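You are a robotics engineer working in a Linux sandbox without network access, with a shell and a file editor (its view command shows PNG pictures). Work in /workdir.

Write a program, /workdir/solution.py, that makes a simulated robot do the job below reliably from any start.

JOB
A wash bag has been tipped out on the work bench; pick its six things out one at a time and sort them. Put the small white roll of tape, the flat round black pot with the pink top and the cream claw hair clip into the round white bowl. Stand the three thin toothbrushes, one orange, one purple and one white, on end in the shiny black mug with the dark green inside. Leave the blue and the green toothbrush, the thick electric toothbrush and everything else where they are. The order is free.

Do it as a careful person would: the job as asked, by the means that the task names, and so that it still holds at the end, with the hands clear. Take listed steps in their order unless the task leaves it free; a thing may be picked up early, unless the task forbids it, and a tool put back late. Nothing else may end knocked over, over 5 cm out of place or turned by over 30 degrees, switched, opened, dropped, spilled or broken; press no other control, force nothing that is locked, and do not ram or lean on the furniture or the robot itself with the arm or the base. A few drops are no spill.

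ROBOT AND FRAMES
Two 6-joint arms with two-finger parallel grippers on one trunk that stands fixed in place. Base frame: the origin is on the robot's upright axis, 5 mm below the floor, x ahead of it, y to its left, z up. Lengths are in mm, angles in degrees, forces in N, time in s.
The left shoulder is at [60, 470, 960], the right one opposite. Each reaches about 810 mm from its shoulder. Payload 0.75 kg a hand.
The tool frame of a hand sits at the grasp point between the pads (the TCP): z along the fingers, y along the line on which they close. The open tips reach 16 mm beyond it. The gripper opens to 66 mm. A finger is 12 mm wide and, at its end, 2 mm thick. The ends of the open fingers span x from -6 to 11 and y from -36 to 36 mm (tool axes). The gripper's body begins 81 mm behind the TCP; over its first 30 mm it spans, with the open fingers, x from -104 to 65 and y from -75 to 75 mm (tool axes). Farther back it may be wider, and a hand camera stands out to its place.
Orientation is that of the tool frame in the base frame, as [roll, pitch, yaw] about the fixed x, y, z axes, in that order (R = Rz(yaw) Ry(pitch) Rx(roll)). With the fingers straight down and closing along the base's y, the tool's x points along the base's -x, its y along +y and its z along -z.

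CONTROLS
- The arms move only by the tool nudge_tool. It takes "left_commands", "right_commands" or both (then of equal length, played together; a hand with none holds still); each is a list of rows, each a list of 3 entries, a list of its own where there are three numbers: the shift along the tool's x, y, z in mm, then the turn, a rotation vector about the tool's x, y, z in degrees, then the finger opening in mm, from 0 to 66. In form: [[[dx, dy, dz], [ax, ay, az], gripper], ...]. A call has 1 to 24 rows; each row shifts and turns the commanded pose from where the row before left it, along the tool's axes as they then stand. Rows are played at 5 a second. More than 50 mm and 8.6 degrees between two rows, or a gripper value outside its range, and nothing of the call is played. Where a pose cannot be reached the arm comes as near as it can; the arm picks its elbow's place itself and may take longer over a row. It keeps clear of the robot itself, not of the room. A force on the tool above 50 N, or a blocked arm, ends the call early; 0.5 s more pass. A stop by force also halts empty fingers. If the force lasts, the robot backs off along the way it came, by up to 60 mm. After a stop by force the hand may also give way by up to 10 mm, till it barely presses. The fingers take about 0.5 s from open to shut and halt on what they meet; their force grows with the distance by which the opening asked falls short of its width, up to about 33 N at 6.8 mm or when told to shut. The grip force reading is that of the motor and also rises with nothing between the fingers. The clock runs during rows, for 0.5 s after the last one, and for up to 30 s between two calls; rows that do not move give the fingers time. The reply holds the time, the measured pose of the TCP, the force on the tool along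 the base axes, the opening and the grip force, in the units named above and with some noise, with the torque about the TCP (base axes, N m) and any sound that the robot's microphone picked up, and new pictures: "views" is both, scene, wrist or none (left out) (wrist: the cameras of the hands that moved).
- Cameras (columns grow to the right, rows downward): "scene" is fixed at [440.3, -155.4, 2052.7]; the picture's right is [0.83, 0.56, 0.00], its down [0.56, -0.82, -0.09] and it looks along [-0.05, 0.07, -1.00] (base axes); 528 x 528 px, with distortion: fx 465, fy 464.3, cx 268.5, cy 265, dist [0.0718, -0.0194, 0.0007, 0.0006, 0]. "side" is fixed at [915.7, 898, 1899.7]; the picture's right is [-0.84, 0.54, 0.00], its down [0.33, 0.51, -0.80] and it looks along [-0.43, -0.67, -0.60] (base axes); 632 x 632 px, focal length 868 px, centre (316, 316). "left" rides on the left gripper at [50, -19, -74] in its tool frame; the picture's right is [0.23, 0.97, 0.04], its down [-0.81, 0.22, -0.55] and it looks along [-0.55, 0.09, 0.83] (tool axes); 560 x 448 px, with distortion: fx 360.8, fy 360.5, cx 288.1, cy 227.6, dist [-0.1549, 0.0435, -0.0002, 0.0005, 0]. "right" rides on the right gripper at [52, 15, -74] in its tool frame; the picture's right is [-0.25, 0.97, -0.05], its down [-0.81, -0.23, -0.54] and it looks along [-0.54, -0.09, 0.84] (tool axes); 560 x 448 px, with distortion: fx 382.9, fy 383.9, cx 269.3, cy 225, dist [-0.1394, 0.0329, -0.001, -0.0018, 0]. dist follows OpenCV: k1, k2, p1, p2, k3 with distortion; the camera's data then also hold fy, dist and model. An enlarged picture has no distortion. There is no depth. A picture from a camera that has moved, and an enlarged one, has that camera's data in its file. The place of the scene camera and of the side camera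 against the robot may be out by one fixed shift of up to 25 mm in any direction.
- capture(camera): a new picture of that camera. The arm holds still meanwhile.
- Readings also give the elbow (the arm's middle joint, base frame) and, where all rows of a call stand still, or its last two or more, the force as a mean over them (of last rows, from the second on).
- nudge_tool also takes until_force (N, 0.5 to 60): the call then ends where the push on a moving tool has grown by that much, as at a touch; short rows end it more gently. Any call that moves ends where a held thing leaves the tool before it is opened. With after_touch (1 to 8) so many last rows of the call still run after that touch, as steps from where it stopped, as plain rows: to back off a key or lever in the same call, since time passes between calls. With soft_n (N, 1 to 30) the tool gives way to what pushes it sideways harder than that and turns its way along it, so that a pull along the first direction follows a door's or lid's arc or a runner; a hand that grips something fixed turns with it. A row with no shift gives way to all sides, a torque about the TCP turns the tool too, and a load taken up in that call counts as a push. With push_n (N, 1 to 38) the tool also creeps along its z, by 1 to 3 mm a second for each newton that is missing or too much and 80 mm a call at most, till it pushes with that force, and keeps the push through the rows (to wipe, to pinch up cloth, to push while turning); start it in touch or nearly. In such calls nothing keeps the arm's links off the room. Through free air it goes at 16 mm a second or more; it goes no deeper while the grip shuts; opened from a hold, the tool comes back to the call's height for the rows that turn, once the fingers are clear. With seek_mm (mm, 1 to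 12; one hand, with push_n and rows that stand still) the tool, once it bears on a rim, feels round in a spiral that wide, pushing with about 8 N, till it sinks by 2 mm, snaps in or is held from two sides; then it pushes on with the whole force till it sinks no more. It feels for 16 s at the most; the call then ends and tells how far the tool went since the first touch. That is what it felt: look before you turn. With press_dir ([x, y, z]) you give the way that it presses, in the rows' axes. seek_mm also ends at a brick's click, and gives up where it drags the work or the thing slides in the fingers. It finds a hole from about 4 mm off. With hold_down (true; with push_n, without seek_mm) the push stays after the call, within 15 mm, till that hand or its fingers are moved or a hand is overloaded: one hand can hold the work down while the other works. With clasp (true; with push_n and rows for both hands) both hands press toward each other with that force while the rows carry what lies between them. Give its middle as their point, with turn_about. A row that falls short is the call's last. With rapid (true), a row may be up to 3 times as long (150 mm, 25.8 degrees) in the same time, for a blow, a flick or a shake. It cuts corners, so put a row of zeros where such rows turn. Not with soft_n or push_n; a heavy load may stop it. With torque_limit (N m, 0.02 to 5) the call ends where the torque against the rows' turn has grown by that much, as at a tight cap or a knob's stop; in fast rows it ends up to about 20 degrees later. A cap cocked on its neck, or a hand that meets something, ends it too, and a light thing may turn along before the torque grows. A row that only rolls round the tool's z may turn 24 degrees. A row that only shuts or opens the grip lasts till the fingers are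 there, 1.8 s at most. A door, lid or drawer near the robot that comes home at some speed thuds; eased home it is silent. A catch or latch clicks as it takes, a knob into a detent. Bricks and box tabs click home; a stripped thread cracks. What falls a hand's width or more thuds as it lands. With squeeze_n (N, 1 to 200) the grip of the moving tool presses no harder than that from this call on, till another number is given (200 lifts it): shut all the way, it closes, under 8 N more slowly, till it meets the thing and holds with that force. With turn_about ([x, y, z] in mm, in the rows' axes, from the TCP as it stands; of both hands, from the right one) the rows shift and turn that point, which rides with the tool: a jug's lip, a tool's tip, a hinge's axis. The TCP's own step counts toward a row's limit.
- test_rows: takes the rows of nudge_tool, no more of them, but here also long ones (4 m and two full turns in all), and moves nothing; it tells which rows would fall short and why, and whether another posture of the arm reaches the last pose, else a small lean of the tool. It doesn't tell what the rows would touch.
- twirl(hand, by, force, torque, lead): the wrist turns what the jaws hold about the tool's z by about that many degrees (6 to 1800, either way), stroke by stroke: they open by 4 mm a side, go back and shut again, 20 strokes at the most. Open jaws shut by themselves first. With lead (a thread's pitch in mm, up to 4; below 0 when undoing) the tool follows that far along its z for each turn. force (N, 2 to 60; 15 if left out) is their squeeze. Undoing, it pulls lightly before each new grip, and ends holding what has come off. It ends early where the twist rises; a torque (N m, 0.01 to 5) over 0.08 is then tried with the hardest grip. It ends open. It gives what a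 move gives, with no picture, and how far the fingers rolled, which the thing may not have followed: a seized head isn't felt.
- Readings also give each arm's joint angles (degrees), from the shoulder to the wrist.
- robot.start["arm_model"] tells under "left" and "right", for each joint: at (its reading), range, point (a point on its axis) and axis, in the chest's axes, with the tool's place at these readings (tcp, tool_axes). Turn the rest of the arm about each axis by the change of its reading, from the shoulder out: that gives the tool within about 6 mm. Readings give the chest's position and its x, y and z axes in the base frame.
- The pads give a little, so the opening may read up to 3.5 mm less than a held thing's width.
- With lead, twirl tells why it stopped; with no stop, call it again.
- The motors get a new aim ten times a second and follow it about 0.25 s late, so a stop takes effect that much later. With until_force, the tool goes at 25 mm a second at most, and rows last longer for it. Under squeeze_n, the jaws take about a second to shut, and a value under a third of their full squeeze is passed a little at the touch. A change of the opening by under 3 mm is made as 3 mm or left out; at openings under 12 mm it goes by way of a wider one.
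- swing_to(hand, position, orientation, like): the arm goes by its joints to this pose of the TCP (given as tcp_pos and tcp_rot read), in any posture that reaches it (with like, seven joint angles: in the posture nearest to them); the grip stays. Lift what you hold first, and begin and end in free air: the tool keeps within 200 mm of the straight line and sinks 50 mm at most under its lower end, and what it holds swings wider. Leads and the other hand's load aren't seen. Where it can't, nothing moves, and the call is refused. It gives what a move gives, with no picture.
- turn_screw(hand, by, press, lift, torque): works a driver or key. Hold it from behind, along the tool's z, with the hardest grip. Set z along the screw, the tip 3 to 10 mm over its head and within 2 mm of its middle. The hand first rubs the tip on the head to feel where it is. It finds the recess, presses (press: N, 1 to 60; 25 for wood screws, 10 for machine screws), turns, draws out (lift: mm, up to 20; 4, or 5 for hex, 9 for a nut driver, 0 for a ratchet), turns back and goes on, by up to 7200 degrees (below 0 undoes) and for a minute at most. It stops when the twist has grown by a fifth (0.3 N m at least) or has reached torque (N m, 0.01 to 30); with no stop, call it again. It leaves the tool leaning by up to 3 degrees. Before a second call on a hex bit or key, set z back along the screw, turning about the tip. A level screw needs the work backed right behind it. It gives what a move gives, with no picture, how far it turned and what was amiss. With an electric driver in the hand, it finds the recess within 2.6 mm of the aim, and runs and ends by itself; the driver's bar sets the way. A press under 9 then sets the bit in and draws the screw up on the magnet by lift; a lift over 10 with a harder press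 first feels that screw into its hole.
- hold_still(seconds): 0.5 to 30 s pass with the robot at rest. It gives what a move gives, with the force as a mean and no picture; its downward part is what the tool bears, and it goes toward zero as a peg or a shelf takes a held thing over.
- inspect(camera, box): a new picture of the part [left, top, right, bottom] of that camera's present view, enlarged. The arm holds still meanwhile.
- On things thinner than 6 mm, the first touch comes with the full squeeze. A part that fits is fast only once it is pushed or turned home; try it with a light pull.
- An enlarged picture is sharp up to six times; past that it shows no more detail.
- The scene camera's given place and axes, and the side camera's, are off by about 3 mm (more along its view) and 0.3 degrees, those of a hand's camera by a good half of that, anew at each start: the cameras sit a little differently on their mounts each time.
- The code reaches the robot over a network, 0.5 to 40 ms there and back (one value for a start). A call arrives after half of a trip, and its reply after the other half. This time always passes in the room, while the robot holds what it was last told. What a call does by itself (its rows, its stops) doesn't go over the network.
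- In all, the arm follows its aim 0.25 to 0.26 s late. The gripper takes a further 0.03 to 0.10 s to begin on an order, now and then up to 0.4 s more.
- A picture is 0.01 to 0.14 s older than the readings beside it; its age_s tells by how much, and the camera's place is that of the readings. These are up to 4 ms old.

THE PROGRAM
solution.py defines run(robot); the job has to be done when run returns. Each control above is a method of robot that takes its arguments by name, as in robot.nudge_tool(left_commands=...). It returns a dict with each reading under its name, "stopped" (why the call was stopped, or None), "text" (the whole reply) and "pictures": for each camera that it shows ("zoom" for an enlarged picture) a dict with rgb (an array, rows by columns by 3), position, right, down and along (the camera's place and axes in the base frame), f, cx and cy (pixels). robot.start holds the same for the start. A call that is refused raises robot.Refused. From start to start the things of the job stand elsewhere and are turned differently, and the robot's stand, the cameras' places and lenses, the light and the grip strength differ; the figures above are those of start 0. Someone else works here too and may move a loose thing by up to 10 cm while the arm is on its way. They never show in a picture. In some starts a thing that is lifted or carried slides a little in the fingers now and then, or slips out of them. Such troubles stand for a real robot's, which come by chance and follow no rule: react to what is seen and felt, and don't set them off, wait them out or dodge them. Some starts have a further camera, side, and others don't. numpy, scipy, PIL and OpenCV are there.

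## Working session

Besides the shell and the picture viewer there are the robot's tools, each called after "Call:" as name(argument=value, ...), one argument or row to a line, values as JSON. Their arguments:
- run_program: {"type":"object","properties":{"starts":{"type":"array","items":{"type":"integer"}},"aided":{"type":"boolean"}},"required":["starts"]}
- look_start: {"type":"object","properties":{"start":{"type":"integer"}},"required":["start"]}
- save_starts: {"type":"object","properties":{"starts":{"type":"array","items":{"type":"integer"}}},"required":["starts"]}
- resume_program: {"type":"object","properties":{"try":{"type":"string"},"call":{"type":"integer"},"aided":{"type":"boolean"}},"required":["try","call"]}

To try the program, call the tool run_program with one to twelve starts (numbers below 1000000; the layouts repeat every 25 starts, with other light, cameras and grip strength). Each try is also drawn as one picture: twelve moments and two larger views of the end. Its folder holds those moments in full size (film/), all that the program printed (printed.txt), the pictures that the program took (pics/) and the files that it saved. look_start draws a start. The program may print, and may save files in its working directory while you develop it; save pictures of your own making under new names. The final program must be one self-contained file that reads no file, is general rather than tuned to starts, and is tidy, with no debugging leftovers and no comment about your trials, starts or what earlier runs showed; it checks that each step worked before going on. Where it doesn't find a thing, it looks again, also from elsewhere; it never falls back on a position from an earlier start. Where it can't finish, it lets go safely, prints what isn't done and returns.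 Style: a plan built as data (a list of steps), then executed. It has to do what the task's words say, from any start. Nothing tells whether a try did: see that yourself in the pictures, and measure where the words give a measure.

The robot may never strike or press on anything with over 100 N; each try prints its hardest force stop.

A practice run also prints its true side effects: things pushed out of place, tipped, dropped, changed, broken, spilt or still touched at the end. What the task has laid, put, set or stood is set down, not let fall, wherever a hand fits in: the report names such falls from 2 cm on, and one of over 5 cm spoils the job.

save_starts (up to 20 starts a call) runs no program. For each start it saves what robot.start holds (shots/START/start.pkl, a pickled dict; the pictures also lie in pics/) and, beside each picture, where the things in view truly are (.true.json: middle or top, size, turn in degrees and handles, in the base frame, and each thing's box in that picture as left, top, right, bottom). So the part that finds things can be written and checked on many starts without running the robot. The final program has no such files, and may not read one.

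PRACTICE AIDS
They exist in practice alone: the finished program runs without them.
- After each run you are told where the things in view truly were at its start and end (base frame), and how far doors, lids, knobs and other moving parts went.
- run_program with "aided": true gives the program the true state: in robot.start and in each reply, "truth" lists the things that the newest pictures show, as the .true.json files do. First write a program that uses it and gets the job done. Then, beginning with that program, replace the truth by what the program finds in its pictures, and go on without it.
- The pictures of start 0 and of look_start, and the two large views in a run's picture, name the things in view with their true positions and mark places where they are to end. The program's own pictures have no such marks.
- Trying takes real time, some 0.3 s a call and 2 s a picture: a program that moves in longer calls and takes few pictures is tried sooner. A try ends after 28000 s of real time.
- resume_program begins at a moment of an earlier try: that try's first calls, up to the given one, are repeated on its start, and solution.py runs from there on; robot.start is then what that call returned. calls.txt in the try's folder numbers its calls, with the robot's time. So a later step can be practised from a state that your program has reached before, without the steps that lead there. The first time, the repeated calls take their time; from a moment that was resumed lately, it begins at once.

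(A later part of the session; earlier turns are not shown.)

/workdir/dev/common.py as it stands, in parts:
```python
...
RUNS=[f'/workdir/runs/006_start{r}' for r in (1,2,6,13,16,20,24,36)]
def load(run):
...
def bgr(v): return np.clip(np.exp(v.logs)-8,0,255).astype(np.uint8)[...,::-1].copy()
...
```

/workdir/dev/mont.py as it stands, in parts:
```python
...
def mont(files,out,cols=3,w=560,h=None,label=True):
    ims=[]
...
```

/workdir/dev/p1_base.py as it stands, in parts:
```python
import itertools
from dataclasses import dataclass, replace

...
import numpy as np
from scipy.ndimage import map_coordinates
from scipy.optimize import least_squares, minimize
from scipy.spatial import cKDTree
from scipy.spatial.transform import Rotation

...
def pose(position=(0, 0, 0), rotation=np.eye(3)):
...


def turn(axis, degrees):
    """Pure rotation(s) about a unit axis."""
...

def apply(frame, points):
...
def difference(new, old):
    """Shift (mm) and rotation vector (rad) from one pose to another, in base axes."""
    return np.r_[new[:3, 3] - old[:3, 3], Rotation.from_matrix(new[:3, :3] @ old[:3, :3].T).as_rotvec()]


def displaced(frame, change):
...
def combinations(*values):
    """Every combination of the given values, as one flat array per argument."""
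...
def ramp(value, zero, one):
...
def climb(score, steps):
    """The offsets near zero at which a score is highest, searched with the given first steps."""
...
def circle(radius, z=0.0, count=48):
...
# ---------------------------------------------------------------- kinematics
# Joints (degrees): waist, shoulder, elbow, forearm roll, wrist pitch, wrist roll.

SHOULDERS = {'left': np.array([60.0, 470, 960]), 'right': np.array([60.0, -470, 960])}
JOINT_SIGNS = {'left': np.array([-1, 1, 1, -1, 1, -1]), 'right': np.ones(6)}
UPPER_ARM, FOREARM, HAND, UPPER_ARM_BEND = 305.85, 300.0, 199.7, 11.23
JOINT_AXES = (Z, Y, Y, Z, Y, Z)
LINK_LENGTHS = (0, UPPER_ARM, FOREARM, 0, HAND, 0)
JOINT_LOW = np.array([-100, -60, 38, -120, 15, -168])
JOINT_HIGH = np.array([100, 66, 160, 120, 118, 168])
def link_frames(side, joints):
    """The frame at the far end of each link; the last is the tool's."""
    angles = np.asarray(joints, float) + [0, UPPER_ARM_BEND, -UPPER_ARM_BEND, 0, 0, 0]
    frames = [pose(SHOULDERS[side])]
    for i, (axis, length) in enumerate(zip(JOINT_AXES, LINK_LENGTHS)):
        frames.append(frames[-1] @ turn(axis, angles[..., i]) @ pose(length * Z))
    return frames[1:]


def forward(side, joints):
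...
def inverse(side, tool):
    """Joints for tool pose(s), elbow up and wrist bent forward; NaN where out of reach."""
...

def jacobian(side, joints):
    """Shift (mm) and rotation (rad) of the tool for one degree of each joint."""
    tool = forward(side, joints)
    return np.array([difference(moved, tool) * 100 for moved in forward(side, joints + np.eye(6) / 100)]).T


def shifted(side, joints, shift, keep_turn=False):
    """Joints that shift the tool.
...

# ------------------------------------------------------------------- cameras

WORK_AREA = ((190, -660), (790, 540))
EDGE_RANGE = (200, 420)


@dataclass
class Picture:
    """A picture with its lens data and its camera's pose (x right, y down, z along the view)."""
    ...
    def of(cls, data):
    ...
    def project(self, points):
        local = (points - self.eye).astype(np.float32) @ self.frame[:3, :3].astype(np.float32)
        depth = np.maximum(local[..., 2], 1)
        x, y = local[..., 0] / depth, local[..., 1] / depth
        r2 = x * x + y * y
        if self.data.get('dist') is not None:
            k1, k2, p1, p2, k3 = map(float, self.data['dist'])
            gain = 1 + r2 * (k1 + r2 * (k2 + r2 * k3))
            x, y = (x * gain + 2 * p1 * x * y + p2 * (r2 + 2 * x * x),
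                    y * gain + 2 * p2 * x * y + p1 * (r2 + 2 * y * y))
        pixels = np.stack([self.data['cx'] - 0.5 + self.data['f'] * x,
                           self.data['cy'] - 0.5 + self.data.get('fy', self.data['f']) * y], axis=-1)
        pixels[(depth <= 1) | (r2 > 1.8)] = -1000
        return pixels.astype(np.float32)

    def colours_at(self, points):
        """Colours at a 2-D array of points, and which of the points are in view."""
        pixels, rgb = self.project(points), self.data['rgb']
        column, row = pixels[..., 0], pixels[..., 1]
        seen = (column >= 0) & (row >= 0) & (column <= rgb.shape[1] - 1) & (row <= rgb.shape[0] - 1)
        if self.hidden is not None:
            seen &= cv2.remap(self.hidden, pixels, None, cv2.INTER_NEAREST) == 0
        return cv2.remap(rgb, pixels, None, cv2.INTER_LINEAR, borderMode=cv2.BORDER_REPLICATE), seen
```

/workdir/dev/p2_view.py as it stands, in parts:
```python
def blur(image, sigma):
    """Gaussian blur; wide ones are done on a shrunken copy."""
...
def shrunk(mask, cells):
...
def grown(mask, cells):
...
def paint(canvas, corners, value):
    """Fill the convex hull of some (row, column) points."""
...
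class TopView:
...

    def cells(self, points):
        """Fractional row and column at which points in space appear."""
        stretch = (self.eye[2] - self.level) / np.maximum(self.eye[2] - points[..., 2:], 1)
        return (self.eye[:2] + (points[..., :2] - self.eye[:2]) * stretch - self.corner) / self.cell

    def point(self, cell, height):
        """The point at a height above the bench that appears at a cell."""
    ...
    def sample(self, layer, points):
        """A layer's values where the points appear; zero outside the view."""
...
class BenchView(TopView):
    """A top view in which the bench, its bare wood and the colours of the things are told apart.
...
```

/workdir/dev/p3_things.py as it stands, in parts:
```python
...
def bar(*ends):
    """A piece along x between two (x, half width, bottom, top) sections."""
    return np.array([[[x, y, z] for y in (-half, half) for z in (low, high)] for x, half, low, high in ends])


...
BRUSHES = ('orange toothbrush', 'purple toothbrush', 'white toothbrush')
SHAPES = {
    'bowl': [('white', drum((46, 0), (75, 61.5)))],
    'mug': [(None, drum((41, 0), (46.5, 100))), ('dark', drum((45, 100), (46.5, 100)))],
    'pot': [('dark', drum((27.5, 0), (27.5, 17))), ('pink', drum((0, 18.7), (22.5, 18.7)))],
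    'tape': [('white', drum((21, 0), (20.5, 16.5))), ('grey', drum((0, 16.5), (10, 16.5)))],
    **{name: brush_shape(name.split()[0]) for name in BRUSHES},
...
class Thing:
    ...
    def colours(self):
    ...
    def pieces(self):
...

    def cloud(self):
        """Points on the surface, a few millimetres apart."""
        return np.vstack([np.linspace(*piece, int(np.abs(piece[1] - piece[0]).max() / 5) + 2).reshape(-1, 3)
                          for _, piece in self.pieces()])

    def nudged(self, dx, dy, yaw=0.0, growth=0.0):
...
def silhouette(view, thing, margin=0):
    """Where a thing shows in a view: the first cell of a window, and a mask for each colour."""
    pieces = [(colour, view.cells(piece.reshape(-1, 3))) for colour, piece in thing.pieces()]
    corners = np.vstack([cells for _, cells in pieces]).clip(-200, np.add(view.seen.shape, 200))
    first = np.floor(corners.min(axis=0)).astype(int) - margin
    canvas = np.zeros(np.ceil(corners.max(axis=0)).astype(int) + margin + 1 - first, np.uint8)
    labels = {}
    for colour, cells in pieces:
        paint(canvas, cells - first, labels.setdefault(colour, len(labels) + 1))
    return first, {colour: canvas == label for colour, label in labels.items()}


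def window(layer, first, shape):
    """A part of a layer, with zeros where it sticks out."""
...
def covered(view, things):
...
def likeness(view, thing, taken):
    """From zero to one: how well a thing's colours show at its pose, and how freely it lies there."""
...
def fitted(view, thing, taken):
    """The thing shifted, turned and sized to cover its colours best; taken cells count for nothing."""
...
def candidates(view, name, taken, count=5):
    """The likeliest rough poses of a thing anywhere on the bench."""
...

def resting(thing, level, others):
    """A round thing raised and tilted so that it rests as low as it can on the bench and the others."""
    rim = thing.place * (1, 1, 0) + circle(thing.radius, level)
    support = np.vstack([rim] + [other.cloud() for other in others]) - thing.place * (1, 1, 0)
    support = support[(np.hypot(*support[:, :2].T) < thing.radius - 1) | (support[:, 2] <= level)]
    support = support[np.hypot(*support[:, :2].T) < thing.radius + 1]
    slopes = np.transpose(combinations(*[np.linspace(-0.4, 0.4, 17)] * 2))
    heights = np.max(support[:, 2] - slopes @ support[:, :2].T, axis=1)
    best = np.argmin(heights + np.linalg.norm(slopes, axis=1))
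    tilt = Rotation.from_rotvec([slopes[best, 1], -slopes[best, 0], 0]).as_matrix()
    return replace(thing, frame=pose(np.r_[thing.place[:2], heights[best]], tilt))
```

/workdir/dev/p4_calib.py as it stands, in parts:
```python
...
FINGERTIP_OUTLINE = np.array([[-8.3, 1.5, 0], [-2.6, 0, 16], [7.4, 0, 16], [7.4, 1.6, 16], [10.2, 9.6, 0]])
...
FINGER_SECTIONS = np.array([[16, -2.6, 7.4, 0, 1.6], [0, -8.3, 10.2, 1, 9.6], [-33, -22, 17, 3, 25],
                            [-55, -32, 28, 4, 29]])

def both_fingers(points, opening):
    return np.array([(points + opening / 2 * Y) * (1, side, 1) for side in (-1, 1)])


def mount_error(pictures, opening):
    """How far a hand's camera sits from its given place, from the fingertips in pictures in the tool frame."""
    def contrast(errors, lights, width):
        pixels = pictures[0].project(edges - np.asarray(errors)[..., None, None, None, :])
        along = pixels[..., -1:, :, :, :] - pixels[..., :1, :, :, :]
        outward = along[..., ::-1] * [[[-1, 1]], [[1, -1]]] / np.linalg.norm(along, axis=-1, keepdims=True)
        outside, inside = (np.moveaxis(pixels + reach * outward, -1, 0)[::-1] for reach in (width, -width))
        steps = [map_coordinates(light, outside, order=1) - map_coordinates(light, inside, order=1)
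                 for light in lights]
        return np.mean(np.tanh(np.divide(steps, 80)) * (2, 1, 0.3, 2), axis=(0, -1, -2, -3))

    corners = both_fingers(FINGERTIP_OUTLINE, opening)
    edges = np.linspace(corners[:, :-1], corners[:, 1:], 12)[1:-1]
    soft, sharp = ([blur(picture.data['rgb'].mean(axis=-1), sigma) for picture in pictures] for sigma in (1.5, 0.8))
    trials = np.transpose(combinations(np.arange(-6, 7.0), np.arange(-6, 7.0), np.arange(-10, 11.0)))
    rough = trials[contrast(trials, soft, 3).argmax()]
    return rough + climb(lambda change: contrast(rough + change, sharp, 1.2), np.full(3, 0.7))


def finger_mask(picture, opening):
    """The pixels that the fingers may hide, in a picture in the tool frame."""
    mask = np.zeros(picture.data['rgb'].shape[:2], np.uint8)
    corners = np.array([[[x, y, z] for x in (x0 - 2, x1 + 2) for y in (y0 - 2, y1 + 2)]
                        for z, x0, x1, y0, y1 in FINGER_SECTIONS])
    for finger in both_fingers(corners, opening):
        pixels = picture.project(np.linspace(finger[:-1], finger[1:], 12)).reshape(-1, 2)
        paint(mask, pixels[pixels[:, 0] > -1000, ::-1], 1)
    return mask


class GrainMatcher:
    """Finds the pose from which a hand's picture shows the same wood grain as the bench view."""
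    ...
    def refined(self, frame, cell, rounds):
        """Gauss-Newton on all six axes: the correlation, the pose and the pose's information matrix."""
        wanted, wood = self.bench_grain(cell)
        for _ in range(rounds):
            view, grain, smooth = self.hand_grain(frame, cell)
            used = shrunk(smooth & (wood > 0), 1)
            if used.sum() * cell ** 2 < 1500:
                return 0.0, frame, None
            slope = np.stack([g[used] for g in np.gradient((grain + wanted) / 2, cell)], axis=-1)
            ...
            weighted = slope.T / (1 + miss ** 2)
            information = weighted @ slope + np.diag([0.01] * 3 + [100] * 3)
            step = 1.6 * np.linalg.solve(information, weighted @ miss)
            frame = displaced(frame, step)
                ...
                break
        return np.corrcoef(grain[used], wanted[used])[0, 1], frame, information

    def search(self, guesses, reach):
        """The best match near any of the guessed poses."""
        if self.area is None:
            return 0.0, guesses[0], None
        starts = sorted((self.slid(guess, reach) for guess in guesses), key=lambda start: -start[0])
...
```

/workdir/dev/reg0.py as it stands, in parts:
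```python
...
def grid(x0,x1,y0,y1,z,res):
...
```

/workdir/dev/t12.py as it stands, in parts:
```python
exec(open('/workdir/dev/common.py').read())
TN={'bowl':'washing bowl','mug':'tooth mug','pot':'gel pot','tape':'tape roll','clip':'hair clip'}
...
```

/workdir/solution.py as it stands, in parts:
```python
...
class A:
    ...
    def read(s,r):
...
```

```bash
cd /workdir && python3 - <<'EOF'
s=open('dev/p1_base.py').read()
s=s.replace("import itertools\n","").replace("from scipy.spatial import cKDTree\n","")
s=s.replace("JOINT_SIGNS = {'left': np.array([-1, 1, 1, -1, 1, -1]), 'right': np.ones(6)}\n","")
s=s.replace("(side, ","(shoulder, ").replace("SHOULDERS[side]","shoulder")
s=s.replace('''    return np.r_[new[:3, 3] - old[:3, 3], Rotation.from_matrix(new[:3, :3] @ old[:3, :3].T).as_rotvec()]
''','''    rotation = Rotation.from_matrix(new[..., :3, :3] @ np.swapaxes(old[..., :3, :3], -1, -2))
    return np.concatenate([new[..., :3, 3] - old[..., :3, 3], rotation.as_rotvec()], axis=-1)
''')
a=s.index('def jacobian'); b=s.index('# ------------------------------------------------------------------- cameras')
s=s[:a]+'''def shifted(joints, shift):
    """Joints that shift the pads.

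    The elbow sticks and would make the shoulder reverse, so it stays nearly still and the tool is
    allowed to nod a little instead.
    """
    def pads(angles):
        return forward(np.zeros(3), angles) @ pose(PAD)

    target = pose(shift) @ pads(joints)
    weights = np.array([1, 1, 1, 5, 5, 5])
    reluctance = np.diag([0.003, 0.003, 0.5, 0.003, 0.003, 0.003])
    result = np.array(joints, float)
    for _ in range(5):
        slope = 100 * difference(pads(result + np.eye(6) / 100), pads(result)) * weights
        miss = np.r_[difference(target, pads(result)) * weights, reluctance @ (joints - result)]
        result += np.linalg.lstsq(np.vstack([slope.T, reluctance]), miss, rcond=None)[0]
    return result


'''+s[b:]
s=s.replace("JOINT_AXES =","PAD = np.array([2.4, 0, 12])  # where the fingertips pinch, in the tool frame\nJOINT_AXES =")
s=s.replace("        r2 = x * x + y * y\n","        r2 = np.minimum(x * x + y * y, 1.8)\n").replace("        pixels[(depth <= 1) | (r2 > 1.8)] = -1000\n","")
s=s.replace('''    def colours_at(self''','''    def cells(self, points):
        """Fractional row and column at which points in space appear."""
        return self.project(points)[..., ::-1]

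    def colours_at(self''')
open('dev/p1_base.py','w').write(s)

s=open('dev/p3_things.py').read()
s=s.replace(".clip(-200, np.add(view.seen.shape, 200))",".clip(-200, 1400)")
s=s.replace('''    def cloud(self):
        """Points on the surface, a few millimetres apart."""
        return np.vstack([np.linspace(*piece, int(np.abs(piece[1] - piece[0]).max() / 5) + 2).reshape(-1, 3)
''','''    def cloud(self, spacing=2):
        """Points along the edges of the pieces."""
        return np.vstack([np.linspace(*piece, int(np.abs(piece[1] - piece[0]).max() / spacing) + 2).reshape(-1, 3)
''')
s=s.replace("for y in (-half, half) for z in (low, high)] for x, half, low, high in ends])","for y in np.linspace(-half, half, 5) for z in (low, high)]\n                     for x, half, low, high in ends])")
a=s.index('def resting')
s=s[:a]+'''def resting(thing, level, others):
    """A round thing raised and tilted so that it rests as low as it can on the bench and the others."""
    foot = np.r_[thing.place[:2], level]
    support = np.vstack([circle(thing.radius)] + [other.cloud() - foot for other in others])
    support = support[np.hypot(*support[:, :2].T) < thing.radius + 1]
    slopes = np.transpose(combinations(*[np.linspace(-0.4, 0.4, 17)] * 2))
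    heights = np.max(support[:, 2] - slopes @ support[:, :2].T, axis=1)
    best = np.argmin(heights + np.linalg.norm(slopes, axis=1))
    return replace(thing, frame=displaced(pose(foot), np.r_[heights[best] * Z, slopes[best, 1], -slopes[best, 0], 0]))


class Edges:
    """Tells how much of a thing's outline runs along edges in a picture, whatever the colours."""

    def __init__(self, view, logs, seen):
        self.view, self.seen = view, shrunk(seen, 3).astype(np.float32)
        self.slopes = [np.ascontiguousarray(slope) for slope in np.gradient(blur(logs, 1.0), axis=(0, 1))]

    def support(self, thing):
        """The share of the visible outline that lies on edges, and the share that is visible."""
        first, masks = silhouette(self.view, thing, margin=4)
        normal = np.gradient(blur(np.any(list(masks.values()), axis=0), 0.8))
        length = np.hypot(*normal)
        on = length > 0.1
        visible = length[on] * window(self.seen, first, on.shape)[on]
        across = sum(window(slope, first, on.shape)[on] * (part[on] / length[on])[:, None]
                     for slope, part in zip(self.slopes, normal))
        strength = np.square(across).sum(axis=-1)
        return visible @ (strength / (strength + 0.03 ** 2)) / (visible.sum() + 1), visible.sum() / (length.sum() + 1)

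    def snapped(self, thing, reach):
        """The thing shifted by up to about that reach onto the edges."""
        steps = np.arange(-reach, reach + 0.1, 1.5)
        thing = max((thing.nudged(*shift) for shift in zip(*combinations(steps, steps))), key=self.support)
        return thing.nudged(*climb(lambda shift: self.support(thing.nudged(*shift))[0], np.ones(2)))
'''
open('dev/p3_things.py','w').write(s)

s=open('dev/p4_calib.py').read()
s=s.replace('''        pixels = picture.project(np.linspace(finger[:-1], finger[1:], 12)).reshape(-1, 2)
        paint(mask, pixels[pixels[:, 0] > -1000, ::-1], 1)
''','''        paint(mask, picture.cells(np.linspace(finger[:-1], finger[1:], 12)), 1)
''')
s=s.replace("return 0.0, frame, None","return 0.0, frame").replace("return 0.0, guesses[0], None","return 0.0, guesses[0]").replace("[0, 1], frame, information","[0, 1], frame")
s=s.replace("Gauss-Newton on all six axes: the correlation, the pose and the pose's information matrix.","The pose improved on all six axes by Gauss-Newton steps; with its correlation first.")
s=s.replace("information = weighted","curvature = weighted").replace("solve(information,","solve(curvature,")
s+='''

def calibrate(arms, eye, free_scale):
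    """Fit each arm's joint offsets and shoulder shift to its sightings.

    A wrong bench level scales all that the scene camera sees about its eye. With free_scale that
    factor is fitted too, taken out of the sightings and returned.
    """
    def rescaled(tools, unknowns):
        return pose(eye + (tools[:, :3, 3] - eye) * (1 + unknowns[-1] * scale_spread), tools[:, :3, :3])

    def misses(unknowns):
        parts = [unknowns]
        for arm, errors in zip(arms, unknowns[:-1].reshape(-1, 9) * ERROR_SPREAD):
            joints, tools = map(np.array, zip(*arm.sightings))
            expected = forward(SHOULDERS[arm.side] + errors[6:], joints + errors[:6])
            miss = difference(rescaled(tools, unknowns), expected) / SIGHTING_SPREAD
            parts.append(np.ravel(miss / (1 + np.square(miss).sum(axis=1, keepdims=True) / 12) ** 0.3))
        return np.concatenate(parts)

    arms, scale_spread = [arm for arm in arms if arm.sightings], 0.1 * free_scale
    unknowns = least_squares(misses, np.r_[np.ravel([arm.errors / ERROR_SPREAD for arm in arms]), 0]).x
    for arm, errors in zip(arms, unknowns[:-1].reshape(-1, 9) * ERROR_SPREAD):
        joints, tools = map(np.array, zip(*arm.sightings))
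        arm.errors, arm.sightings = errors, list(zip(joints, rescaled(tools, unknowns)))
    return 1 + unknowns[-1] * scale_spread
'''
s=s.replace('''

def both_fingers''','''ERROR_SPREAD = np.array([0.8, 0.3, 0.3, 2.5, 2, 2, 12, 12, 14])  # six joints, then the shoulder's place
SIGHTING_SPREAD = np.r_[1, 1, 1, np.radians([0.2] * 3)]
GOOD_MATCH = 0.55


def both_fingers''',1)
open('dev/p4_calib.py','w').write(s)
EOF
cat > dev/p5_arm.py <<'EOF'


# ---------------------------------------------------------------------- arms

WIDE_OPEN = 66
MIRROR = {'left': np.array([-1, 1, 1, -1, 1, -1]), 'right': np.ones(6)}
PARKED = {'left': np.array([0.0, -27, 97, 0, 108, 0]), 'right': np.array([-15.0, -27, 97, 0, 108, 0])}
LOOKOUTS = np.array([[42, 13, 52, 0, 103, 0], [38, 2, 72, 0, 80, 140], [12, -10, 84, 25, 92, 110]])


class Trouble(Exception):
    """Something did not go as planned; the bench has to be looked at anew."""


class Arm:
    """One arm, moved in joint space. Joints are as the motors read them, poses as they truly are."""

    def __init__(self, robot, side):
        self.robot, self.side = robot, side
        self.errors, self.sightings = np.zeros(9), []
        self.grip = WIDE_OPEN
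        self.take_in(robot.start)
        self.aim = self.joints
        self.mount = None

    def take_in(self, reply):
        rotation = Rotation.from_euler('xyz', reply[f'{self.side}_tcp_rot'], degrees=True)
        self.reading = pose(reply[f'{self.side}_tcp_pos'], rotation.as_matrix())
        self.joints = inverse(SHOULDERS[self.side], self.reading)
        self.opening = reply[f'{self.side}_opening']

    def tool_at(self, joints):
        return forward(SHOULDERS[self.side] + self.errors[6:], joints + self.errors[:6])

    def joints_for(self, tool):
        return inverse(SHOULDERS[self.side] + self.errors[6:], tool) - self.errors[:6]

    @property
    def tool(self):
        return self.tool_at(self.joints)

    def play(self, rows, **options):
        reply = self.robot.nudge_tool(**{f'{self.side}_commands': rows}, **options)
        self.take_in(reply)
        if reply['stopped'] or 'out of reach' in reply['text']:
            self.aim = self.joints
            raise Trouble(f"the {self.side} arm stopped: {reply['stopped'] or 'out of reach'}")
        return reply

    def still_rows(self, count):
        return [[[0, 0, 0], [0, 0, 0], self.grip]] * count

    def follow(self, waypoints, pace=1.0):
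        """Go through joint waypoints; a pace of one is as fast as rows may be."""
        path = [self.aim]
        for waypoint in waypoints:
            tools = forward(np.zeros(3), np.linspace(path[-1], waypoint, 21))
            rates = 20 * np.linalg.norm(difference(tools[1:], tools[:-1]).reshape(-1, 2, 3), axis=-1)
            path.extend(np.linspace(path[-1], waypoint, int(np.max(rates / (45, np.radians(8.3))) / pace) + 2)[1:])
        tools = forward(np.zeros(3), np.array(path))
        rows = [[step[:3, 3].tolist(), Rotation.from_matrix(step[:3, :3]).as_rotvec(degrees=True).tolist(), self.grip]
                for step in np.linalg.inv(tools[:-1]) @ tools[1:]]
        for first in range(0, len(rows), 24):
            self.play(rows[first:first + 24])
            self.aim = path[min(first + 24, len(rows))]

    def creep(self, tool, above=0.0, tolerance=1.5, rounds=4):
        """Bring the pads to where a tool pose has them, or above, against the joints' sag and friction."""
        def miss():
            return ((tool - self.tool) @ np.r_[PAD, 1])[:3] + above * Z

        for _ in range(rounds):
            if np.linalg.norm(miss()) < tolerance:
                break
            self.follow([shifted(self.aim, miss())], pace=0.4)
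        return miss()

    def set_grip(self, opening):
        self.grip = float(np.clip(opening, 0, WIDE_OPEN))
        self.play(self.still_rows(2))

    def snapshot(self):
        """A picture of the hand's camera, posed in the tool frame."""
        picture = Picture.of(self.play(self.still_rows(1), views='wrist')['pictures'][self.side])
        return replace(picture, frame=np.linalg.inv(self.reading) @ picture.frame)

    def posed(self, snapshot, joints):
        """A snapshot posed where it was taken, with the fingers masked out."""
        hidden = finger_mask(replace(snapshot, frame=self.mount), self.opening)
        return Picture(snapshot.data, self.tool_at(joints) @ self.mount, hidden)

    def sight(self, match, joints):
        """Keep a grain match as a sighting of the tool, if it is good enough."""
        if match[0] > GOOD_MATCH:
            self.sightings.append((joints, match[1] @ np.linalg.inv(self.mount)))
        return match[0] > GOOD_MATCH
EOF
cat > dev/p6_plan.py <<'EOF'


# ----------------------------------------------------------------- obstacles

GAPS = np.array([0, 2, 4, 6, 10, 16, 24, 34])
FLOOR = 7  # height of the bowl's and the mug's floor


def box_points(xs, ys, zs):
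    return np.transpose(combinations(*(np.linspace(low, high, int((high - low) / 26) + 2) for low, high in (xs, ys, zs))))


# The rail, the two cameras and the motor housing, in the tool frame.
HAND_POINTS = np.vstack([box_points((-40, 15), (-75, 75), (-100, -76)), box_points((42, 65), (-30, 30), (-86, -62)),
                         box_points((-112, -62), (-22, 22), (-123, -98)), box_points((-25, 25), (-25, 25), (-210, -190))])


def gripper_points(opening):
    """Points on the gripper, and the gap that each should keep."""
    z = np.array([16, 8, 0, -10, -22, -36, -55])
    x0, x1, y0, y1 = (np.interp(-z, -FINGER_SECTIONS[:, 0], column) for column in FINGER_SECTIONS.T[1:])
    finger = np.vstack([np.c_[x, y1, z] for x in (x0, x1)] + [np.c_[x, y0, z][2::2] for x in (x0, x1)])
    points = np.vstack([*both_fingers(finger, opening), HAND_POINTS])
    return points, np.interp(-points[:, 2], (-16, 76), (6, 28))


def clutter_heights(view, things):
    """How tall the things that aren't part of the job may be, on a 2 mm grid.

    Each is taken to be a column no taller than its outline allows; yellow ones are flat.
    """
    clutter = view.seen & shrunk(view.bench, 8) & ~view.wood & ~grown(covered(view, things), 8)
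    clutter = grown(shrunk(grown(clutter, 1), 5), 2)
    count, labels = cv2.connectedComponents(clutter.astype(np.uint8))
    yellow = grown(shrunk(view.colours['yellow'] > 0.5, 2), 18)
    girth = cv2.distanceTransform((clutter & ~yellow).astype(np.uint8), cv2.DIST_L2, 3)
    limit = np.minimum(6 * np.array(maximum(girth, labels, range(count))), 175)[labels]
    limit = np.where(yellow, 45, limit)[::2, ::2]
    heights, standing = np.zeros(limit.shape, np.float32), clutter[::2, ::2].copy()
    for height in range(5, 180, 10):
        heights[standing] = height + 5
        standing[standing] = view.sample(clutter.astype(np.float32), view.points[::2, ::2][standing] + height * Z) > 0.5
        standing &= limit > height
    return heights


class Terrain:
    """The heights of all that stands on the bench, on a 2 mm grid, widened by each of the GAPS."""

    def __init__(self, view, clutter, things):
        self.corner, self.level = view.corner, view.level
        self.heights = np.zeros_like(clutter)
        for thing in things:
            cloud = thing.cloud()
            np.maximum.at(self.heights, self.index(cloud), cloud[:, 2] - view.level)
        self.heights = np.maximum(cv2.morphologyEx(self.heights, cv2.MORPH_CLOSE, np.ones((5, 5))), clutter)
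        discs = [cv2.getStructuringElement(cv2.MORPH_ELLIPSE, (gap + 1,) * 2) for gap in GAPS.tolist()]
        solid = np.where(self.heights > 0, self.heights, -6)
        self.widened = np.stack([cv2.dilate(solid, disc) for disc in discs], axis=-1) + GAPS.astype(np.float32)

    def index(self, points):
        cells = np.round((points[..., :2] - self.corner) / 2).astype(int).clip(0, np.subtract(self.heights.shape, 1))
        return cells[..., 0], cells[..., 1]

    def crowding(self, frames, points, wanted):
        """For each pose of some points: zero if all keep their gaps, one at a touch, more on a collision."""
        result = np.zeros(len(frames))
        for first in range(0, len(frames), 2000):
            placed = apply(frames[first:first + 2000], points)
            clear = np.sum(placed[..., 2:] - self.level > self.widened[self.index(placed)], axis=-1)
            result[first:first + 2000] = np.where(clear, ramp(GAPS[clear - 1], wanted, 0), 1.6).max(axis=-1)
        return result


def route(arm, terrain, goal, load=np.empty((0, 3))):
    """Waypoints to the goal joints: up by the shoulder, across as low as is safe, and down again."""
    points = np.vstack([gripper_points(arm.grip)[0], load])
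    rise, fall = combinations(*[np.arange(0, 46, 5)] * 2)
    up, down = arm.aim - np.outer(rise, np.eye(6)[1]), goal - np.outer(fall, np.eye(6)[1])
    tools = pose(-12 * Z) @ arm.tool_at(np.linspace(up, down, 30))
    crowding = terrain.crowding(tools.reshape(-1, 4, 4), points, GAPS[-1]).reshape(30, -1).max(axis=0)
    too_far_back = np.minimum(up[:, 1], down[:, 1]) < JOINT_LOW[1]
    best = np.argmin(rise + fall + 300 * crowding + 1000 * too_far_back)
    return [up[best], down[best], goal]


# ------------------------------------------------------------ choosing a move

RELAY_COST = 3.0
HOPELESS = 25.0


@dataclass
class Grasps:
    """Tool poses in a thing's frame with their costs, the opening to come with and the widths it may read."""
    frames: np.ndarray
    costs: np.ndarray
    opening: float
    widths: tuple


@dataclass
class Move:
    """One arm takes a thing by a grasp and sets it down: in its container, or on the way there."""
    arm: Arm
    grasps: Grasps
    grasp: np.ndarray
    goal: np.ndarray
    final: bool
    cost: float


def grasps_for(thing):
    width = 2 * thing.radius
    if thing.name in BRUSHES:
        along, yaw, pitch, roll, tip = combinations((-20, 5, 20, 30), (0, 180), range(-54, 55, 9), (-10, 0, 10), [1.5])
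        opening, widths, costs = 26, (6, 19), np.abs(along - 12) / 60 + np.square(pitch / 50) ** 2
    elif thing.name == 'clip':
        along, yaw, pitch, roll, tip = combinations([0], (0, 180), range(-45, 46, 15), range(-24, 25, 8), [24])
        opening, widths, costs = 46, (8, 42), np.square(pitch / 40)
    else:
        tips = (2, 5, 8) if thing.name == 'tape' else [3]
        along, yaw, pitch, roll, tip = combinations([0], range(0, 360, 15), range(-45, 46, 15), [0], tips)
        opening, widths = min(width + 14, WIDE_OPEN), (width - 9, width + 5)
        costs = np.square(pitch / 40) + np.square(tip / 8)
    frames = turn(Z, yaw) @ turn(X, roll) @ turn(Y, 180 + pitch) @ pose(-PAD)
    lowest = apply(frames, both_fingers(FINGERTIP_OUTLINE, opening).reshape(-1, 3))[..., 2].min(axis=1)
    frames = pose(np.outer(along * thing.scale, X) + np.outer(tip * thing.scale - lowest, Z)) @ frames
    return Grasps(frames, costs + np.square(roll / 12) + ramp(pitch, 0, -90), opening, widths)


def bowl_goals(thing, bowl, terrain):
    """Poses just above the bowl's floor or what lies on it; low ones by the wall leave room for more."""
    room = max(0.56 * bowl.radius - thing.radius, 8)
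    spots = np.vstack([np.zeros(3), circle(room, count=8), circle(room + 9, count=8)])
    tips = np.concatenate([turn(X, (0, -18, 18)), turn(Y, (-18, 18))])
    spot, yaw, tip = combinations(range(len(spots)), range(0, 360, 30), range(len(tips)))
    frames = pose(bowl.place + spots[spot]) @ turn(Z, yaw) @ tips[tip]
    points = apply(frames, replace(thing, frame=pose()).cloud(8))
    ground = np.maximum(terrain.heights[terrain.index(points)] + 3, FLOOR)
    rise = np.max(terrain.level + ground - points[..., 2], axis=1) + 2
    return pose(np.outer(rise, Z)) @ frames, (rise - FLOOR) / 10 + 0.6 * (spot == 0) + 0.5 * (tip > 0)


def standing(brush, mug, foot, heading, lean, spin):
    """Poses of a brush with its foot in the mug, leaning toward a heading and spun about itself."""
    upright = turn(Z, heading) @ turn(Y, lean - 90) @ turn(X, spin)
    return pose(mug.place + FLOOR * Z + foot) @ upright @ pose((brush.radius, 0, -4.5))


def mug_goals(brush, mug, terrain):
    """Poses with the foot just above the mug's floor and the handle close to the rim that it is to lean on."""
    heading, back, aside, spin = combinations(range(0, 360, 20), (0, 10, 20), (-12, 0, 12), (-50, -25, 0, 25, 50))
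    foot = (turn(Z, heading) @ pose(np.c_[-back, aside, np.full(len(back), 5)]))[:, :3, 3]
    lean = np.degrees(np.arctan2(back + mug.radius - 18, mug.height - FLOOR))
    frames = standing(brush, mug, foot, heading, lean, spin)
    crowding = terrain.crowding(frames, replace(brush, frame=pose()).cloud(15), 8)
    return frames, 1.5 * crowding ** 2 + np.square(spin / 60) + np.square(np.hypot(back, aside) / 28)


def bench_goals(thing, view, terrain):
    """Poses on bare wood, well away from the bench's edge and from other things."""
    x, y, yaw = combinations(range(300, 601, 35), range(-500, 301, 40), range(0, 360, 30))
    frames = pose(np.c_[x, y, np.full(len(x), view.level + 1)]) @ turn(Z, yaw)
    points = apply(frames, replace(thing, frame=pose()).cloud(15)[::3] * (1, 1, 0))
    free = shrunk(view.bench & view.seen, 35)[::2, ::2] & (terrain.widened[..., -2] < GAPS[-2])
    return frames[free[terrain.index(points)].all(axis=1)]


def efforts(arm, terrain, frames, grasps, opening, bound):
    """The cost of holding a thing at each pose (rows) by each grasp (columns); infinite past the bound."""
    tools = frames[:, None] @ grasps
    joints = arm.joints_for(tools)
    slack = np.minimum(joints - JOINT_LOW, JOINT_HIGH - joints).min(axis=-1)
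    costs = np.where(slack > 0, 1.5 * ramp(slack, 12, 0) ** 2 + np.square(joints[..., 3] / 90), np.inf)
    costs[costs > bound] = np.inf
    hopeful = np.isfinite(costs)
    costs[hopeful] += 8 * terrain.crowding(tools[hopeful], *gripper_points(opening)) ** 3
    return costs


def choose_move(thing, container, arms, view, terrain):
    """The cheapest next move: straight into the container, or to a place from which that is easy."""
    grasps = grasps_for(thing)
    goals, goal_costs = (mug_goals if container.name == 'mug' else bowl_goals)(thing, container, terrain)
    askew = np.square((thing.frame @ grasps.frames)[:, 2, 1] / 0.3)
    picks, finishes, moves = {}, {}, []
    for arm in arms:
        reach = efforts(arm, terrain, thing.frame[None], grasps.frames, grasps.opening, HOPELESS)[0]
        picks[arm] = grasps.costs + askew + reach
        bound = 3 + goal_costs.min() - goal_costs[:, None] - grasps.costs / 2
        ends = goal_costs[:, None] + efforts(arm, terrain, goals, grasps.frames, grasps.opening, bound)
        finishes[arm] = grasps.costs + ends.min(axis=0)
        totals = picks[arm] + ends
        goal, grasp = np.unravel_index(totals.argmin(), totals.shape)
        moves.append(Move(arm, grasps, grasps.frames[grasp], goals[goal], True, totals.min()))
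    least = RELAY_COST + np.min(list(picks.values())) + np.min(list(finishes.values()))
    spots = bench_goals(thing, view, terrain) if min(move.cost for move in moves) > least else []
    if len(spots):
        visits = {arm: efforts(arm, terrain, spots, grasps.frames, grasps.opening, 1.0) for arm in arms}
        onward = np.min([visits[arm] + finishes[arm] for arm in arms], axis=(0, 2))
        onward += RELAY_COST + np.linalg.norm(spots[:, :3, 3] - thing.place, axis=1) / 600
        for arm in arms:
            totals = picks[arm] + visits[arm] + onward[:, None]
            spot, grasp = np.unravel_index(totals.argmin(), totals.shape)
            moves.append(Move(arm, grasps, grasps.frames[grasp], spots[spot], False, totals.min()))
    best = min(moves, key=lambda move: move.cost)
    if best.cost > HOPELESS:
        raise Trouble(f'no safe way to bring the {thing.name} to the {container.name}')
    return best
EOF
cat > dev/p7_job.py <<'EOF'


# ------------------------------------------------------------------- the job

@dataclass(frozen=True)
class Step:
    thing: str
    container: str


# The tape goes before the brushes, as it may lie on them.
PLAN = [Step('tape', 'bowl'), Step('pot', 'bowl'), Step('clip', 'bowl')] + [Step(name, 'mug') for name in BRUSHES]
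TRIES_PER_STEP = 5
HOVER = 50


class Job:
    def __init__(self, robot):
        self.robot = robot
        self.arms = [Arm(robot, side) for side in SHOULDERS]
        self.things, self.stored = {}, {}
        self.view = self.clutter = None

    # Looking

    def scene_tiles(self):
        """Enlarged pictures of the scene camera that cover the work area."""
        scene = Picture.of(self.robot.start['pictures']['scene'])
        last = np.array(scene.data['rgb'].shape[1::-1]) - 1
        pixels = scene.project(np.transpose(combinations(range(260, 780, 20), range(-640, 520, 20), LEVEL_RANGE)))
        pixels = pixels[((pixels > 0) & (pixels < last)).all(axis=1)]
        size = 400 * scene.data['f'] / (scene.eye[2] - np.mean(LEVEL_RANGE))
        edges = [np.linspace(low, high - size, int((high - low) / (size - 6)) + 1)
                 for low, high in zip(pixels.min(axis=0), pixels.max(axis=0))]
        corners = [corner for corner in np.transpose(combinations(*edges)).clip(0)
                   if ((pixels > corner) & (pixels < corner + size)).all(axis=1).sum() > 10]
        boxes = [np.r_[corner, corner + size].astype(int).tolist() for corner in corners]
        return [Picture.of(self.robot.inspect(camera='scene', box=box)['pictures']['zoom']) for box in boxes]

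    def get_bearings(self):
        """Find the bench's level and how far off each arm's readings and camera are."""
        for arm in self.arms:
            arm.follow([PARKED[arm.side]])
        tiles = self.scene_tiles()
        self.view = BenchView(tiles, np.mean(LEVEL_RANGE), WORK_AREA)
        for arm in self.arms:
            looks = []
            for joints in LOOKOUTS * MIRROR[arm.side]:
                arm.follow([joints])
                looks.append((arm.snapshot(), arm.joints))
            arm.follow([PARKED[arm.side]])
            arm.mount = pose(mount_error([snapshot for snapshot, _ in looks], arm.opening)) @ looks[0][0].frame
            for tilt in np.radians([(0, 0), (0, 0), (3.5, 0), (-3.5, 0), (0, 3.5), (0, -3.5)]):
                looks = [look for look in looks if not self.locate_roughly(arm, *look, tilt, tiles)]
        self.arms = [arm for arm in self.arms if arm.sightings]
        if not self.arms:
            raise Trouble('neither hand could find its place over the bench')
        self.read_view()

    def locate_roughly(self, arm, snapshot, joints, tilt, tiles):
        """Match a snapshot whose pose is hardly known yet, and correct the bench's level by it."""
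        picture, eye = arm.posed(snapshot, joints), self.view.eye
        ray = (picture.eye - eye) / (picture.eye - eye)[2]
        rises = (-14, 0, 14) if any(other.sightings for other in self.arms) else range(-98, 99, 14)
        yaws = np.radians((-2, 0, 2) if arm.sightings else range(-6, 7, 2))
        guesses = [displaced(picture.frame, np.r_[rise * ray, tilt, yaw]) for rise in rises for yaw in yaws]
        if not arm.sight(GrainMatcher(self.view, picture).search(guesses, 60), joints):
            return False
        level = eye[2] - (eye[2] - self.view.level) * calibrate(self.arms, eye, free_scale=True)
        self.view = BenchView(tiles, level, WORK_AREA)
        return True

    def survey(self):
        """Take the arms out of the way and find everything anew."""
        for arm in self.arms:
            if not np.allclose(arm.aim, PARKED[arm.side]):
                arm.follow(route(arm, self.terrain(), PARKED[arm.side]))
        self.view = BenchView(self.scene_tiles(), self.view.level, WORK_AREA)
        self.read_view()

    def read_view(self):
        view, before = self.view, self.things
        self.things, taken = {}, np.zeros(view.seen.shape, np.float32)
        for name in SHAPES:
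            thing = before[name] if name in self.stored else find(view, name, taken, before.get(name))
            if thing:
                self.things[name] = thing
                taken[grown(covered(view, [thing]), 1)] = 1
        lying = [self.things[name] for name in BRUSHES if name in self.things and name not in self.stored]
        if 'tape' in self.things and 'tape' not in self.stored:
            tape = self.things['tape']
            rise = resting(tape, view.level, lying).place[2] - view.level
            place = view.point(view.cells(tape.place + tape.height * Z), tape.height + rise)
            self.things['tape'] = resting(replace(tape, frame=pose(place)), view.level, lying)
        self.clutter = clutter_heights(view, self.things.values())

    def terrain(self, without=None):
        return Terrain(self.view, self.clutter, [thing for name, thing in self.things.items() if name != without])

    def close_look(self, arm):
        """A picture of the hand's camera, which also improves what is known of the arm's errors."""
        snapshot = arm.snapshot()
        picture = arm.posed(snapshot, arm.joints)
        if arm.sight(GrainMatcher(self.view, picture).search([picture.frame], 8), arm.joints):
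            calibrate([arm], self.view.eye, free_scale=False)
        picture = arm.posed(snapshot, arm.joints)
        return Edges(picture, np.log(picture.data['rgb'].astype(np.float32) + 8), picture.hidden == 0)

    def confirmed(self, edges, thing):
        """The thing as a close look shows it, provided that it is still where it was."""
        snapped = edges.snapped(thing, 3)
        support, visible = edges.support(snapped)
        if visible > 0.15 and support < 0.45:
            raise Trouble(f'the {thing.name} is no longer where it was')
        return snapped if visible > 0.7 and thing.name == 'pot' else thing

    # Acting

    def pick(self, thing, move, terrain):
        """Take a thing; gives its pose in the tool frame."""
        arm = move.arm
        arm.grip = float(move.grasps.opening)
        arm.follow(route(arm, terrain, shifted(arm.joints_for(thing.frame @ move.grasp), HOVER * Z)))
        thing = self.confirmed(self.close_look(arm), thing)
        tool = thing.frame @ move.grasp
        arm.creep(tool, above=thing.place[2] + thing.height + 8 - (tool @ pose(PAD))[2, 3])
        arm.creep(tool, above=4, rounds=1)
        if np.linalg.norm(arm.creep(tool, rounds=3)) > 7:
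            raise Trouble(f'the fingers did not get down beside the {thing.name}')
        arm.set_grip(0)
        self.check_hold(thing, move)
        in_hand = np.linalg.inv(arm.tool) @ thing.frame
        return pose(-(in_hand @ move.grasp @ pose(PAD))[1, 3] * Y) @ in_hand

    def check_hold(self, thing, move):
        if not move.grasps.widths[0] < move.arm.opening < move.grasps.widths[1]:
            raise Trouble(f'the {thing.name} is not in the fingers (opening {move.arm.opening:.0f} mm)')

    def place(self, thing, container, move, in_hand, terrain):
        arm = move.arm
        tool = move.goal @ np.linalg.inv(in_hand)
        above = container.height + 25 if move.final else HOVER
        joints = arm.joints_for(move.goal @ move.grasp)
        arm.follow(route(arm, terrain, shifted(joints, above * Z), replace(thing, frame=in_hand).cloud(15)[::3]))
        self.check_hold(thing, move)
        if move.final:
            self.confirmed(self.close_look(arm), container)
        arm.creep(tool, above=above - 18, tolerance=4, rounds=2)
        arm.creep(tool, above=12, rounds=1)
        arm.creep(tool, tolerance=2.5, rounds=3)
        self.things[thing.name] = replace(thing, frame=arm.tool @ in_hand)
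        arm.set_grip(move.grasps.opening)
        if move.final:
            self.stored[thing.name] = container.name
        arm.follow([shifted(arm.aim, 70 * Z)], pace=0.5)

    def advance(self, step):
        """Make one move that brings a step's thing into its container, or nearer to it."""
        for name in (step.thing, step.container):
            if name not in self.things:
                raise Trouble(f'the {name} is not in sight')
        thing, container = self.things[step.thing], self.things[step.container]
        terrain = self.terrain(without=step.thing)
        move = choose_move(thing, container, self.arms, self.view, terrain)
        try:
            self.place(thing, container, move, self.pick(thing, move, terrain), terrain)
        except Trouble:
            move.arm.set_grip(move.grasps.opening)
            raise

    def carry_out(self, step):
        for _ in range(TRIES_PER_STEP):
            if step.thing in self.stored:
                return
            try:
                self.advance(step)
            except Trouble as trouble:
                print(trouble)
            self.survey()


def run(robot):
    job = Job(robot)
    job.get_bearings()
    for step in PLAN:
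        job.carry_out(step)
    print('not done:', [step.thing for step in PLAN if step.thing not in job.stored])
EOF
python3 - <<'EOF'
s=open('/workdir/dev/p3_things.py').read()
s=s.replace('''def resting(''','''def find(view, name, taken, last=None):
    """A thing on the bench, where it last was or else anywhere; None if nothing looks like it."""
    def rated(guess):
        thing = fitted(view, guess, taken)
        return likeness(view, thing, taken), thing

    if last:
        yaw = np.degrees(np.arctan2(last.frame[1, 0], last.frame[0, 0]))
        score, thing = rated(replace(last, frame=pose(np.r_[last.place[:2], view.level]) @ turn(Z, yaw)))
        if score > 0.65:
            return thing
    score, thing = max(map(rated, candidates(view, name, taken)), key=lambda pair: pair[0])
    return thing if score > 0.45 else None


def resting(''')
open('/workdir/dev/p3_things.py','w').write(s)
s=open('/workdir/dev/p1_base.py').read()
s=s.replace("import map_coordinates","import map_coordinates, maximum").replace("EDGE_RANGE = (200, 420)\n","EDGE_RANGE = (200, 420)\nLEVEL_RANGE = (800, 940)\n")
open('/workdir/dev/p1_base.py','w').write(s)
EOF
cat > dev/debug.py <<'EOF'


# ---- DEBUG (dev builds only)
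import pickle as _pk, time as _tm, traceback as _tb
np.set_printoptions(suppress=True, precision=1, linewidth=220)
_LOG = []; _TXT = []; _CLK = [0, 0]
def _say(*a): _TXT.append('[%d %.0fs] ' % (_CLK[1], _CLK[0]) + ' '.join(str(x) for x in a))
def _wrap(owner, name, after):
    get = (lambda: owner[name]) if isinstance(owner, dict) else (lambda: getattr(owner, name))
    try: f = get()
    except (KeyError, AttributeError): return
    def g(*a, **k):
        t = _tm.process_time(); r = f(*a, **k)
        try: after(r, _tm.process_time() - t, *a, **k)
        except Exception: _say('hook failed', name, _tb.format_exc()[-300:])
        return r
    owner.__setitem__(name, g) if isinstance(owner, dict) else setattr(owner, name, g)
def _slim(r):
    r = dict(r)
    r['pictures'] = {k: {**p, 'rgb': cv2.imencode('.png', np.ascontiguousarray(p['rgb']))[1]} for k, p in (r.get('pictures') or {}).items()}
    return r
class _Spy:
    def __init__(s, robot): s._r = robot; s.start = robot.start; s.Refused = robot.Refused; _LOG.append(('start', {}, _slim(robot.start)))
    def __getattr__(s, name):
        def f(**k):
            r = getattr(s._r, name)(**k); _CLK[0] = r.get('clock', _CLK[0]); _CLK[1] += 1
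            _LOG.append((name, k, _slim(r)))
            if r.get('stopped'): _say('STOPPED', r['stopped'])
            for l in r['text'].splitlines():
                if 'sound' in l.lower() or 'heard' in l.lower(): _say('SOUND', l[:200])
            return r
        return f
def _yaw(t): return round(float(np.degrees(np.arctan2(t.frame[1, 0], t.frame[0, 0]))))
_G = globals()
_wrap(Arm, 'sight', lambda r, t, s, m, j: _say('sight', s.side, '%.2f' % m[0], difference(m[1] @ np.linalg.inv(s.mount), s.tool_at(j)) * np.r_[1, 1, 1, [57.3] * 3]))
_wrap(Job, 'get_bearings', lambda r, t, s: _say('bearings %.1fs level %.1f' % (t, s.view.level), [(len(a.sightings), a.errors) for a in s.arms]))
_wrap(Job, 'read_view', lambda r, t, s, *a: _say('view %.1fs' % t, ' '.join('%s%s%s/%d' % (n[:4], '*' * (n in s.stored), (x.place - s.view.level * Z).round().astype(int).tolist(), _yaw(x)) for n, x in s.things.items()).replace(', ', ',')))
_wrap(_G, 'choose_move', lambda m, t, th, *a: _say('MOVE', th.name, m.arm.side, 'final' if m.final else 'relay', 'cost %.1f %.1fs' % (m.cost, t), 'grasp', m.grasp[:3, 3], m.grasp[:3, 2].round(2).tolist(), 'q', m.arm.joints_for(th.frame @ m.grasp).round(), m.arm.joints_for(m.goal @ m.grasp).round(), 'goal', m.goal[:3, 3].round()))
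_wrap(Arm, 'creep', lambda r, t, s, tool, above=0, **k: _say('  creep', round(above), 'miss', r, 'turn', np.degrees(difference(tool, s.tool)[3:])))
_wrap(Arm, 'set_grip', lambda r, t, s, o, **k: _say('  grip', round(o), '->', s.opening))
_wrap(Edges, 'snapped', lambda r, t, s, th, *a: _say('  snapped', th.name, r.place - th.place, '%.2f vis %.2f' % s.support(r), 'was %.2f' % s.support(th)[0]))
_print = print
def print(*a): _say('PRINT', *a); _print(*a)
_run = run
def run(robot):
    try: _run(_Spy(robot))
    except Exception: _say(_tb.format_exc()); raise
    finally:
        _say('cpu %.0f' % _tm.process_time())
        open('debug.txt', 'w').write('\n'.join(_TXT) + '\n'); _pk.dump(_LOG, open('log.pkl', 'wb'))
EOF
cat > dev/build.sh <<'EOF'
#!/bin/sh
# build.sh [debug]
cd /workdir; cat dev/p[0-9]_*.py > solution.py
if [ "$1" = debug ]; then cat dev/debug.py >> solution.py; fi
python3 -m py_compile solution.py && wc -l solution.py; rm -rf __pycache__
EOF
chmod +x dev/build.sh; dev/build.sh debug
cat > dev/t13.py <<'EOF'
exec(open('/workdir/dev/common.py').read())
class R: pass
print([forward(SHOULDERS['right'],q)[:3,2:].T for q in LOOKOUTS], len(gripper_points(30)[0]))
ims=[]
for run in RUNS[int(sys.argv[1])::2]:
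    log,tiles,zb=load(run); r=R(); r.start=log[0][2]
    job=Job(r); job.view=BenchView(tiles,zb+12,WORK_AREA); job.read_view()
    h=job.terrain().heights; ims.append(cv2.addWeighted(bgr(job.view)[::2,::2],0.5,cv2.applyColorMap(np.clip(h*1.4,0,255).astype(np.uint8),cv2.COLORMAP_JET)*(h>0)[...,None].astype(np.uint8),0.6,0))
    o=''
    for st in PLAN:
        t=time.time(); th=job.things[st.thing]
        try:
            m=choose_move(th,job.things[st.container],job.arms,job.view,job.terrain(st.thing)); o+=' | %s %s %.1f'%(st.thing[:4],m.arm.side[0],m.cost)
            if not m.final:
                th=replace(th,frame=m.goal); m=choose_move(th,job.things[st.container],job.arms,job.view,job.terrain(st.thing)); o+=' > %s %.1f%s'%(m.arm.side[0],m.cost,'' if m.final else '!')
            job.things[st.thing]=replace(th,frame=m.goal)
        except Trouble as e: o+=' | '+str(e)
        o+=' (%.0fs)'%(time.time()-t)
    print(run[-7:],o)
mont(ims,f'pics/{"ab"[int(sys.argv[1])]}.png',2,900,450)
EOF
export OMP_NUM_THREADS=1; python3 dev/t13.py 0 > /tmp/a.txt 2>&1 & python3 dev/t13.py 1 > /tmp/b.txt 2>&1; wait; cat /tmp/a.txt; tail -4 /tmp/b.txt
```

```text
1194 solution.py
[array([[   0.2,    0.1,   -1. ],
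       [ 386.2, -176.3, 1170.4]]), array([[   0.3,    0.3,   -0.9],
       [ 411.4, -195.5, 1160.9]]), array([[   0.1,    0.5,   -0.9],
       [ 373.2, -317.2, 1172.7]])] 148
_start1  | tape l 2.1 (5s) | pot l 2.8 (2s) | clip l 5.6 (1s) | oran l 3.0 (1s) | purp l 5.2 > r 1.1 (2s) | whit r 14.1 > r 4.6 (2s)
_start6  | tape l 3.3 (5s) | pot l 2.1 (1s) | clip r 6.3 > l 3.0 (2s) | oran r 0.7 (2s) | purp r 2.4 (1s) | whit r 6.4 (0s)
start16  | tape r 6.0 > l 1.6 (12s) | pot l 2.7 (1s) | clip r 7.6 > l 4.4 (1s) | oran r 3.2 (2s) | purp r 4.3 > r 1.0 (3s) | whit r 9.5 > r 5.2 (2s)
start24  | tape r 5.3 > l 1.6 (11s) | pot l 2.7 (1s) | clip r 6.1 > l 2.6 (1s) | oran r 0.4 (2s) | purp r 1.2 (1s) | whit r 6.1 > r 2.7 (2s)
_start2  | tape r 7.3 > l 2.7 (6s) | pot l 6.9 (1s) | clip r 6.8 (0s) | oran r 2.7 (1s) | purp r 5.0 > r 1.0 (2s) | whit r 7.5 > r 3.7 (2s)
start13  | tape r 3.5 (4s) | pot l 3.6 (1s) | clip r 3.0 (1s) | oran r 0.7 (2s) | purp r 2.5 (1s) | whit r 4.2 (0s)
start20  | tape r 3.7 (5s) | pot r 4.0 (1s) | clip r 4.5 (0s) | oran r 0.7 (2s) | purp r 3.9 (0s) | whit r 5.0 (0s)
start36  | tape l 3.5 (5s) | pot l 2.9 (1s) | clip l 4.9 (0s) | oran l 4.6 > r 0.7 (3s) | purp l 6.3 > r 1.6 (2s) | whit l 9.0 > r 3.5 (2s)
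```

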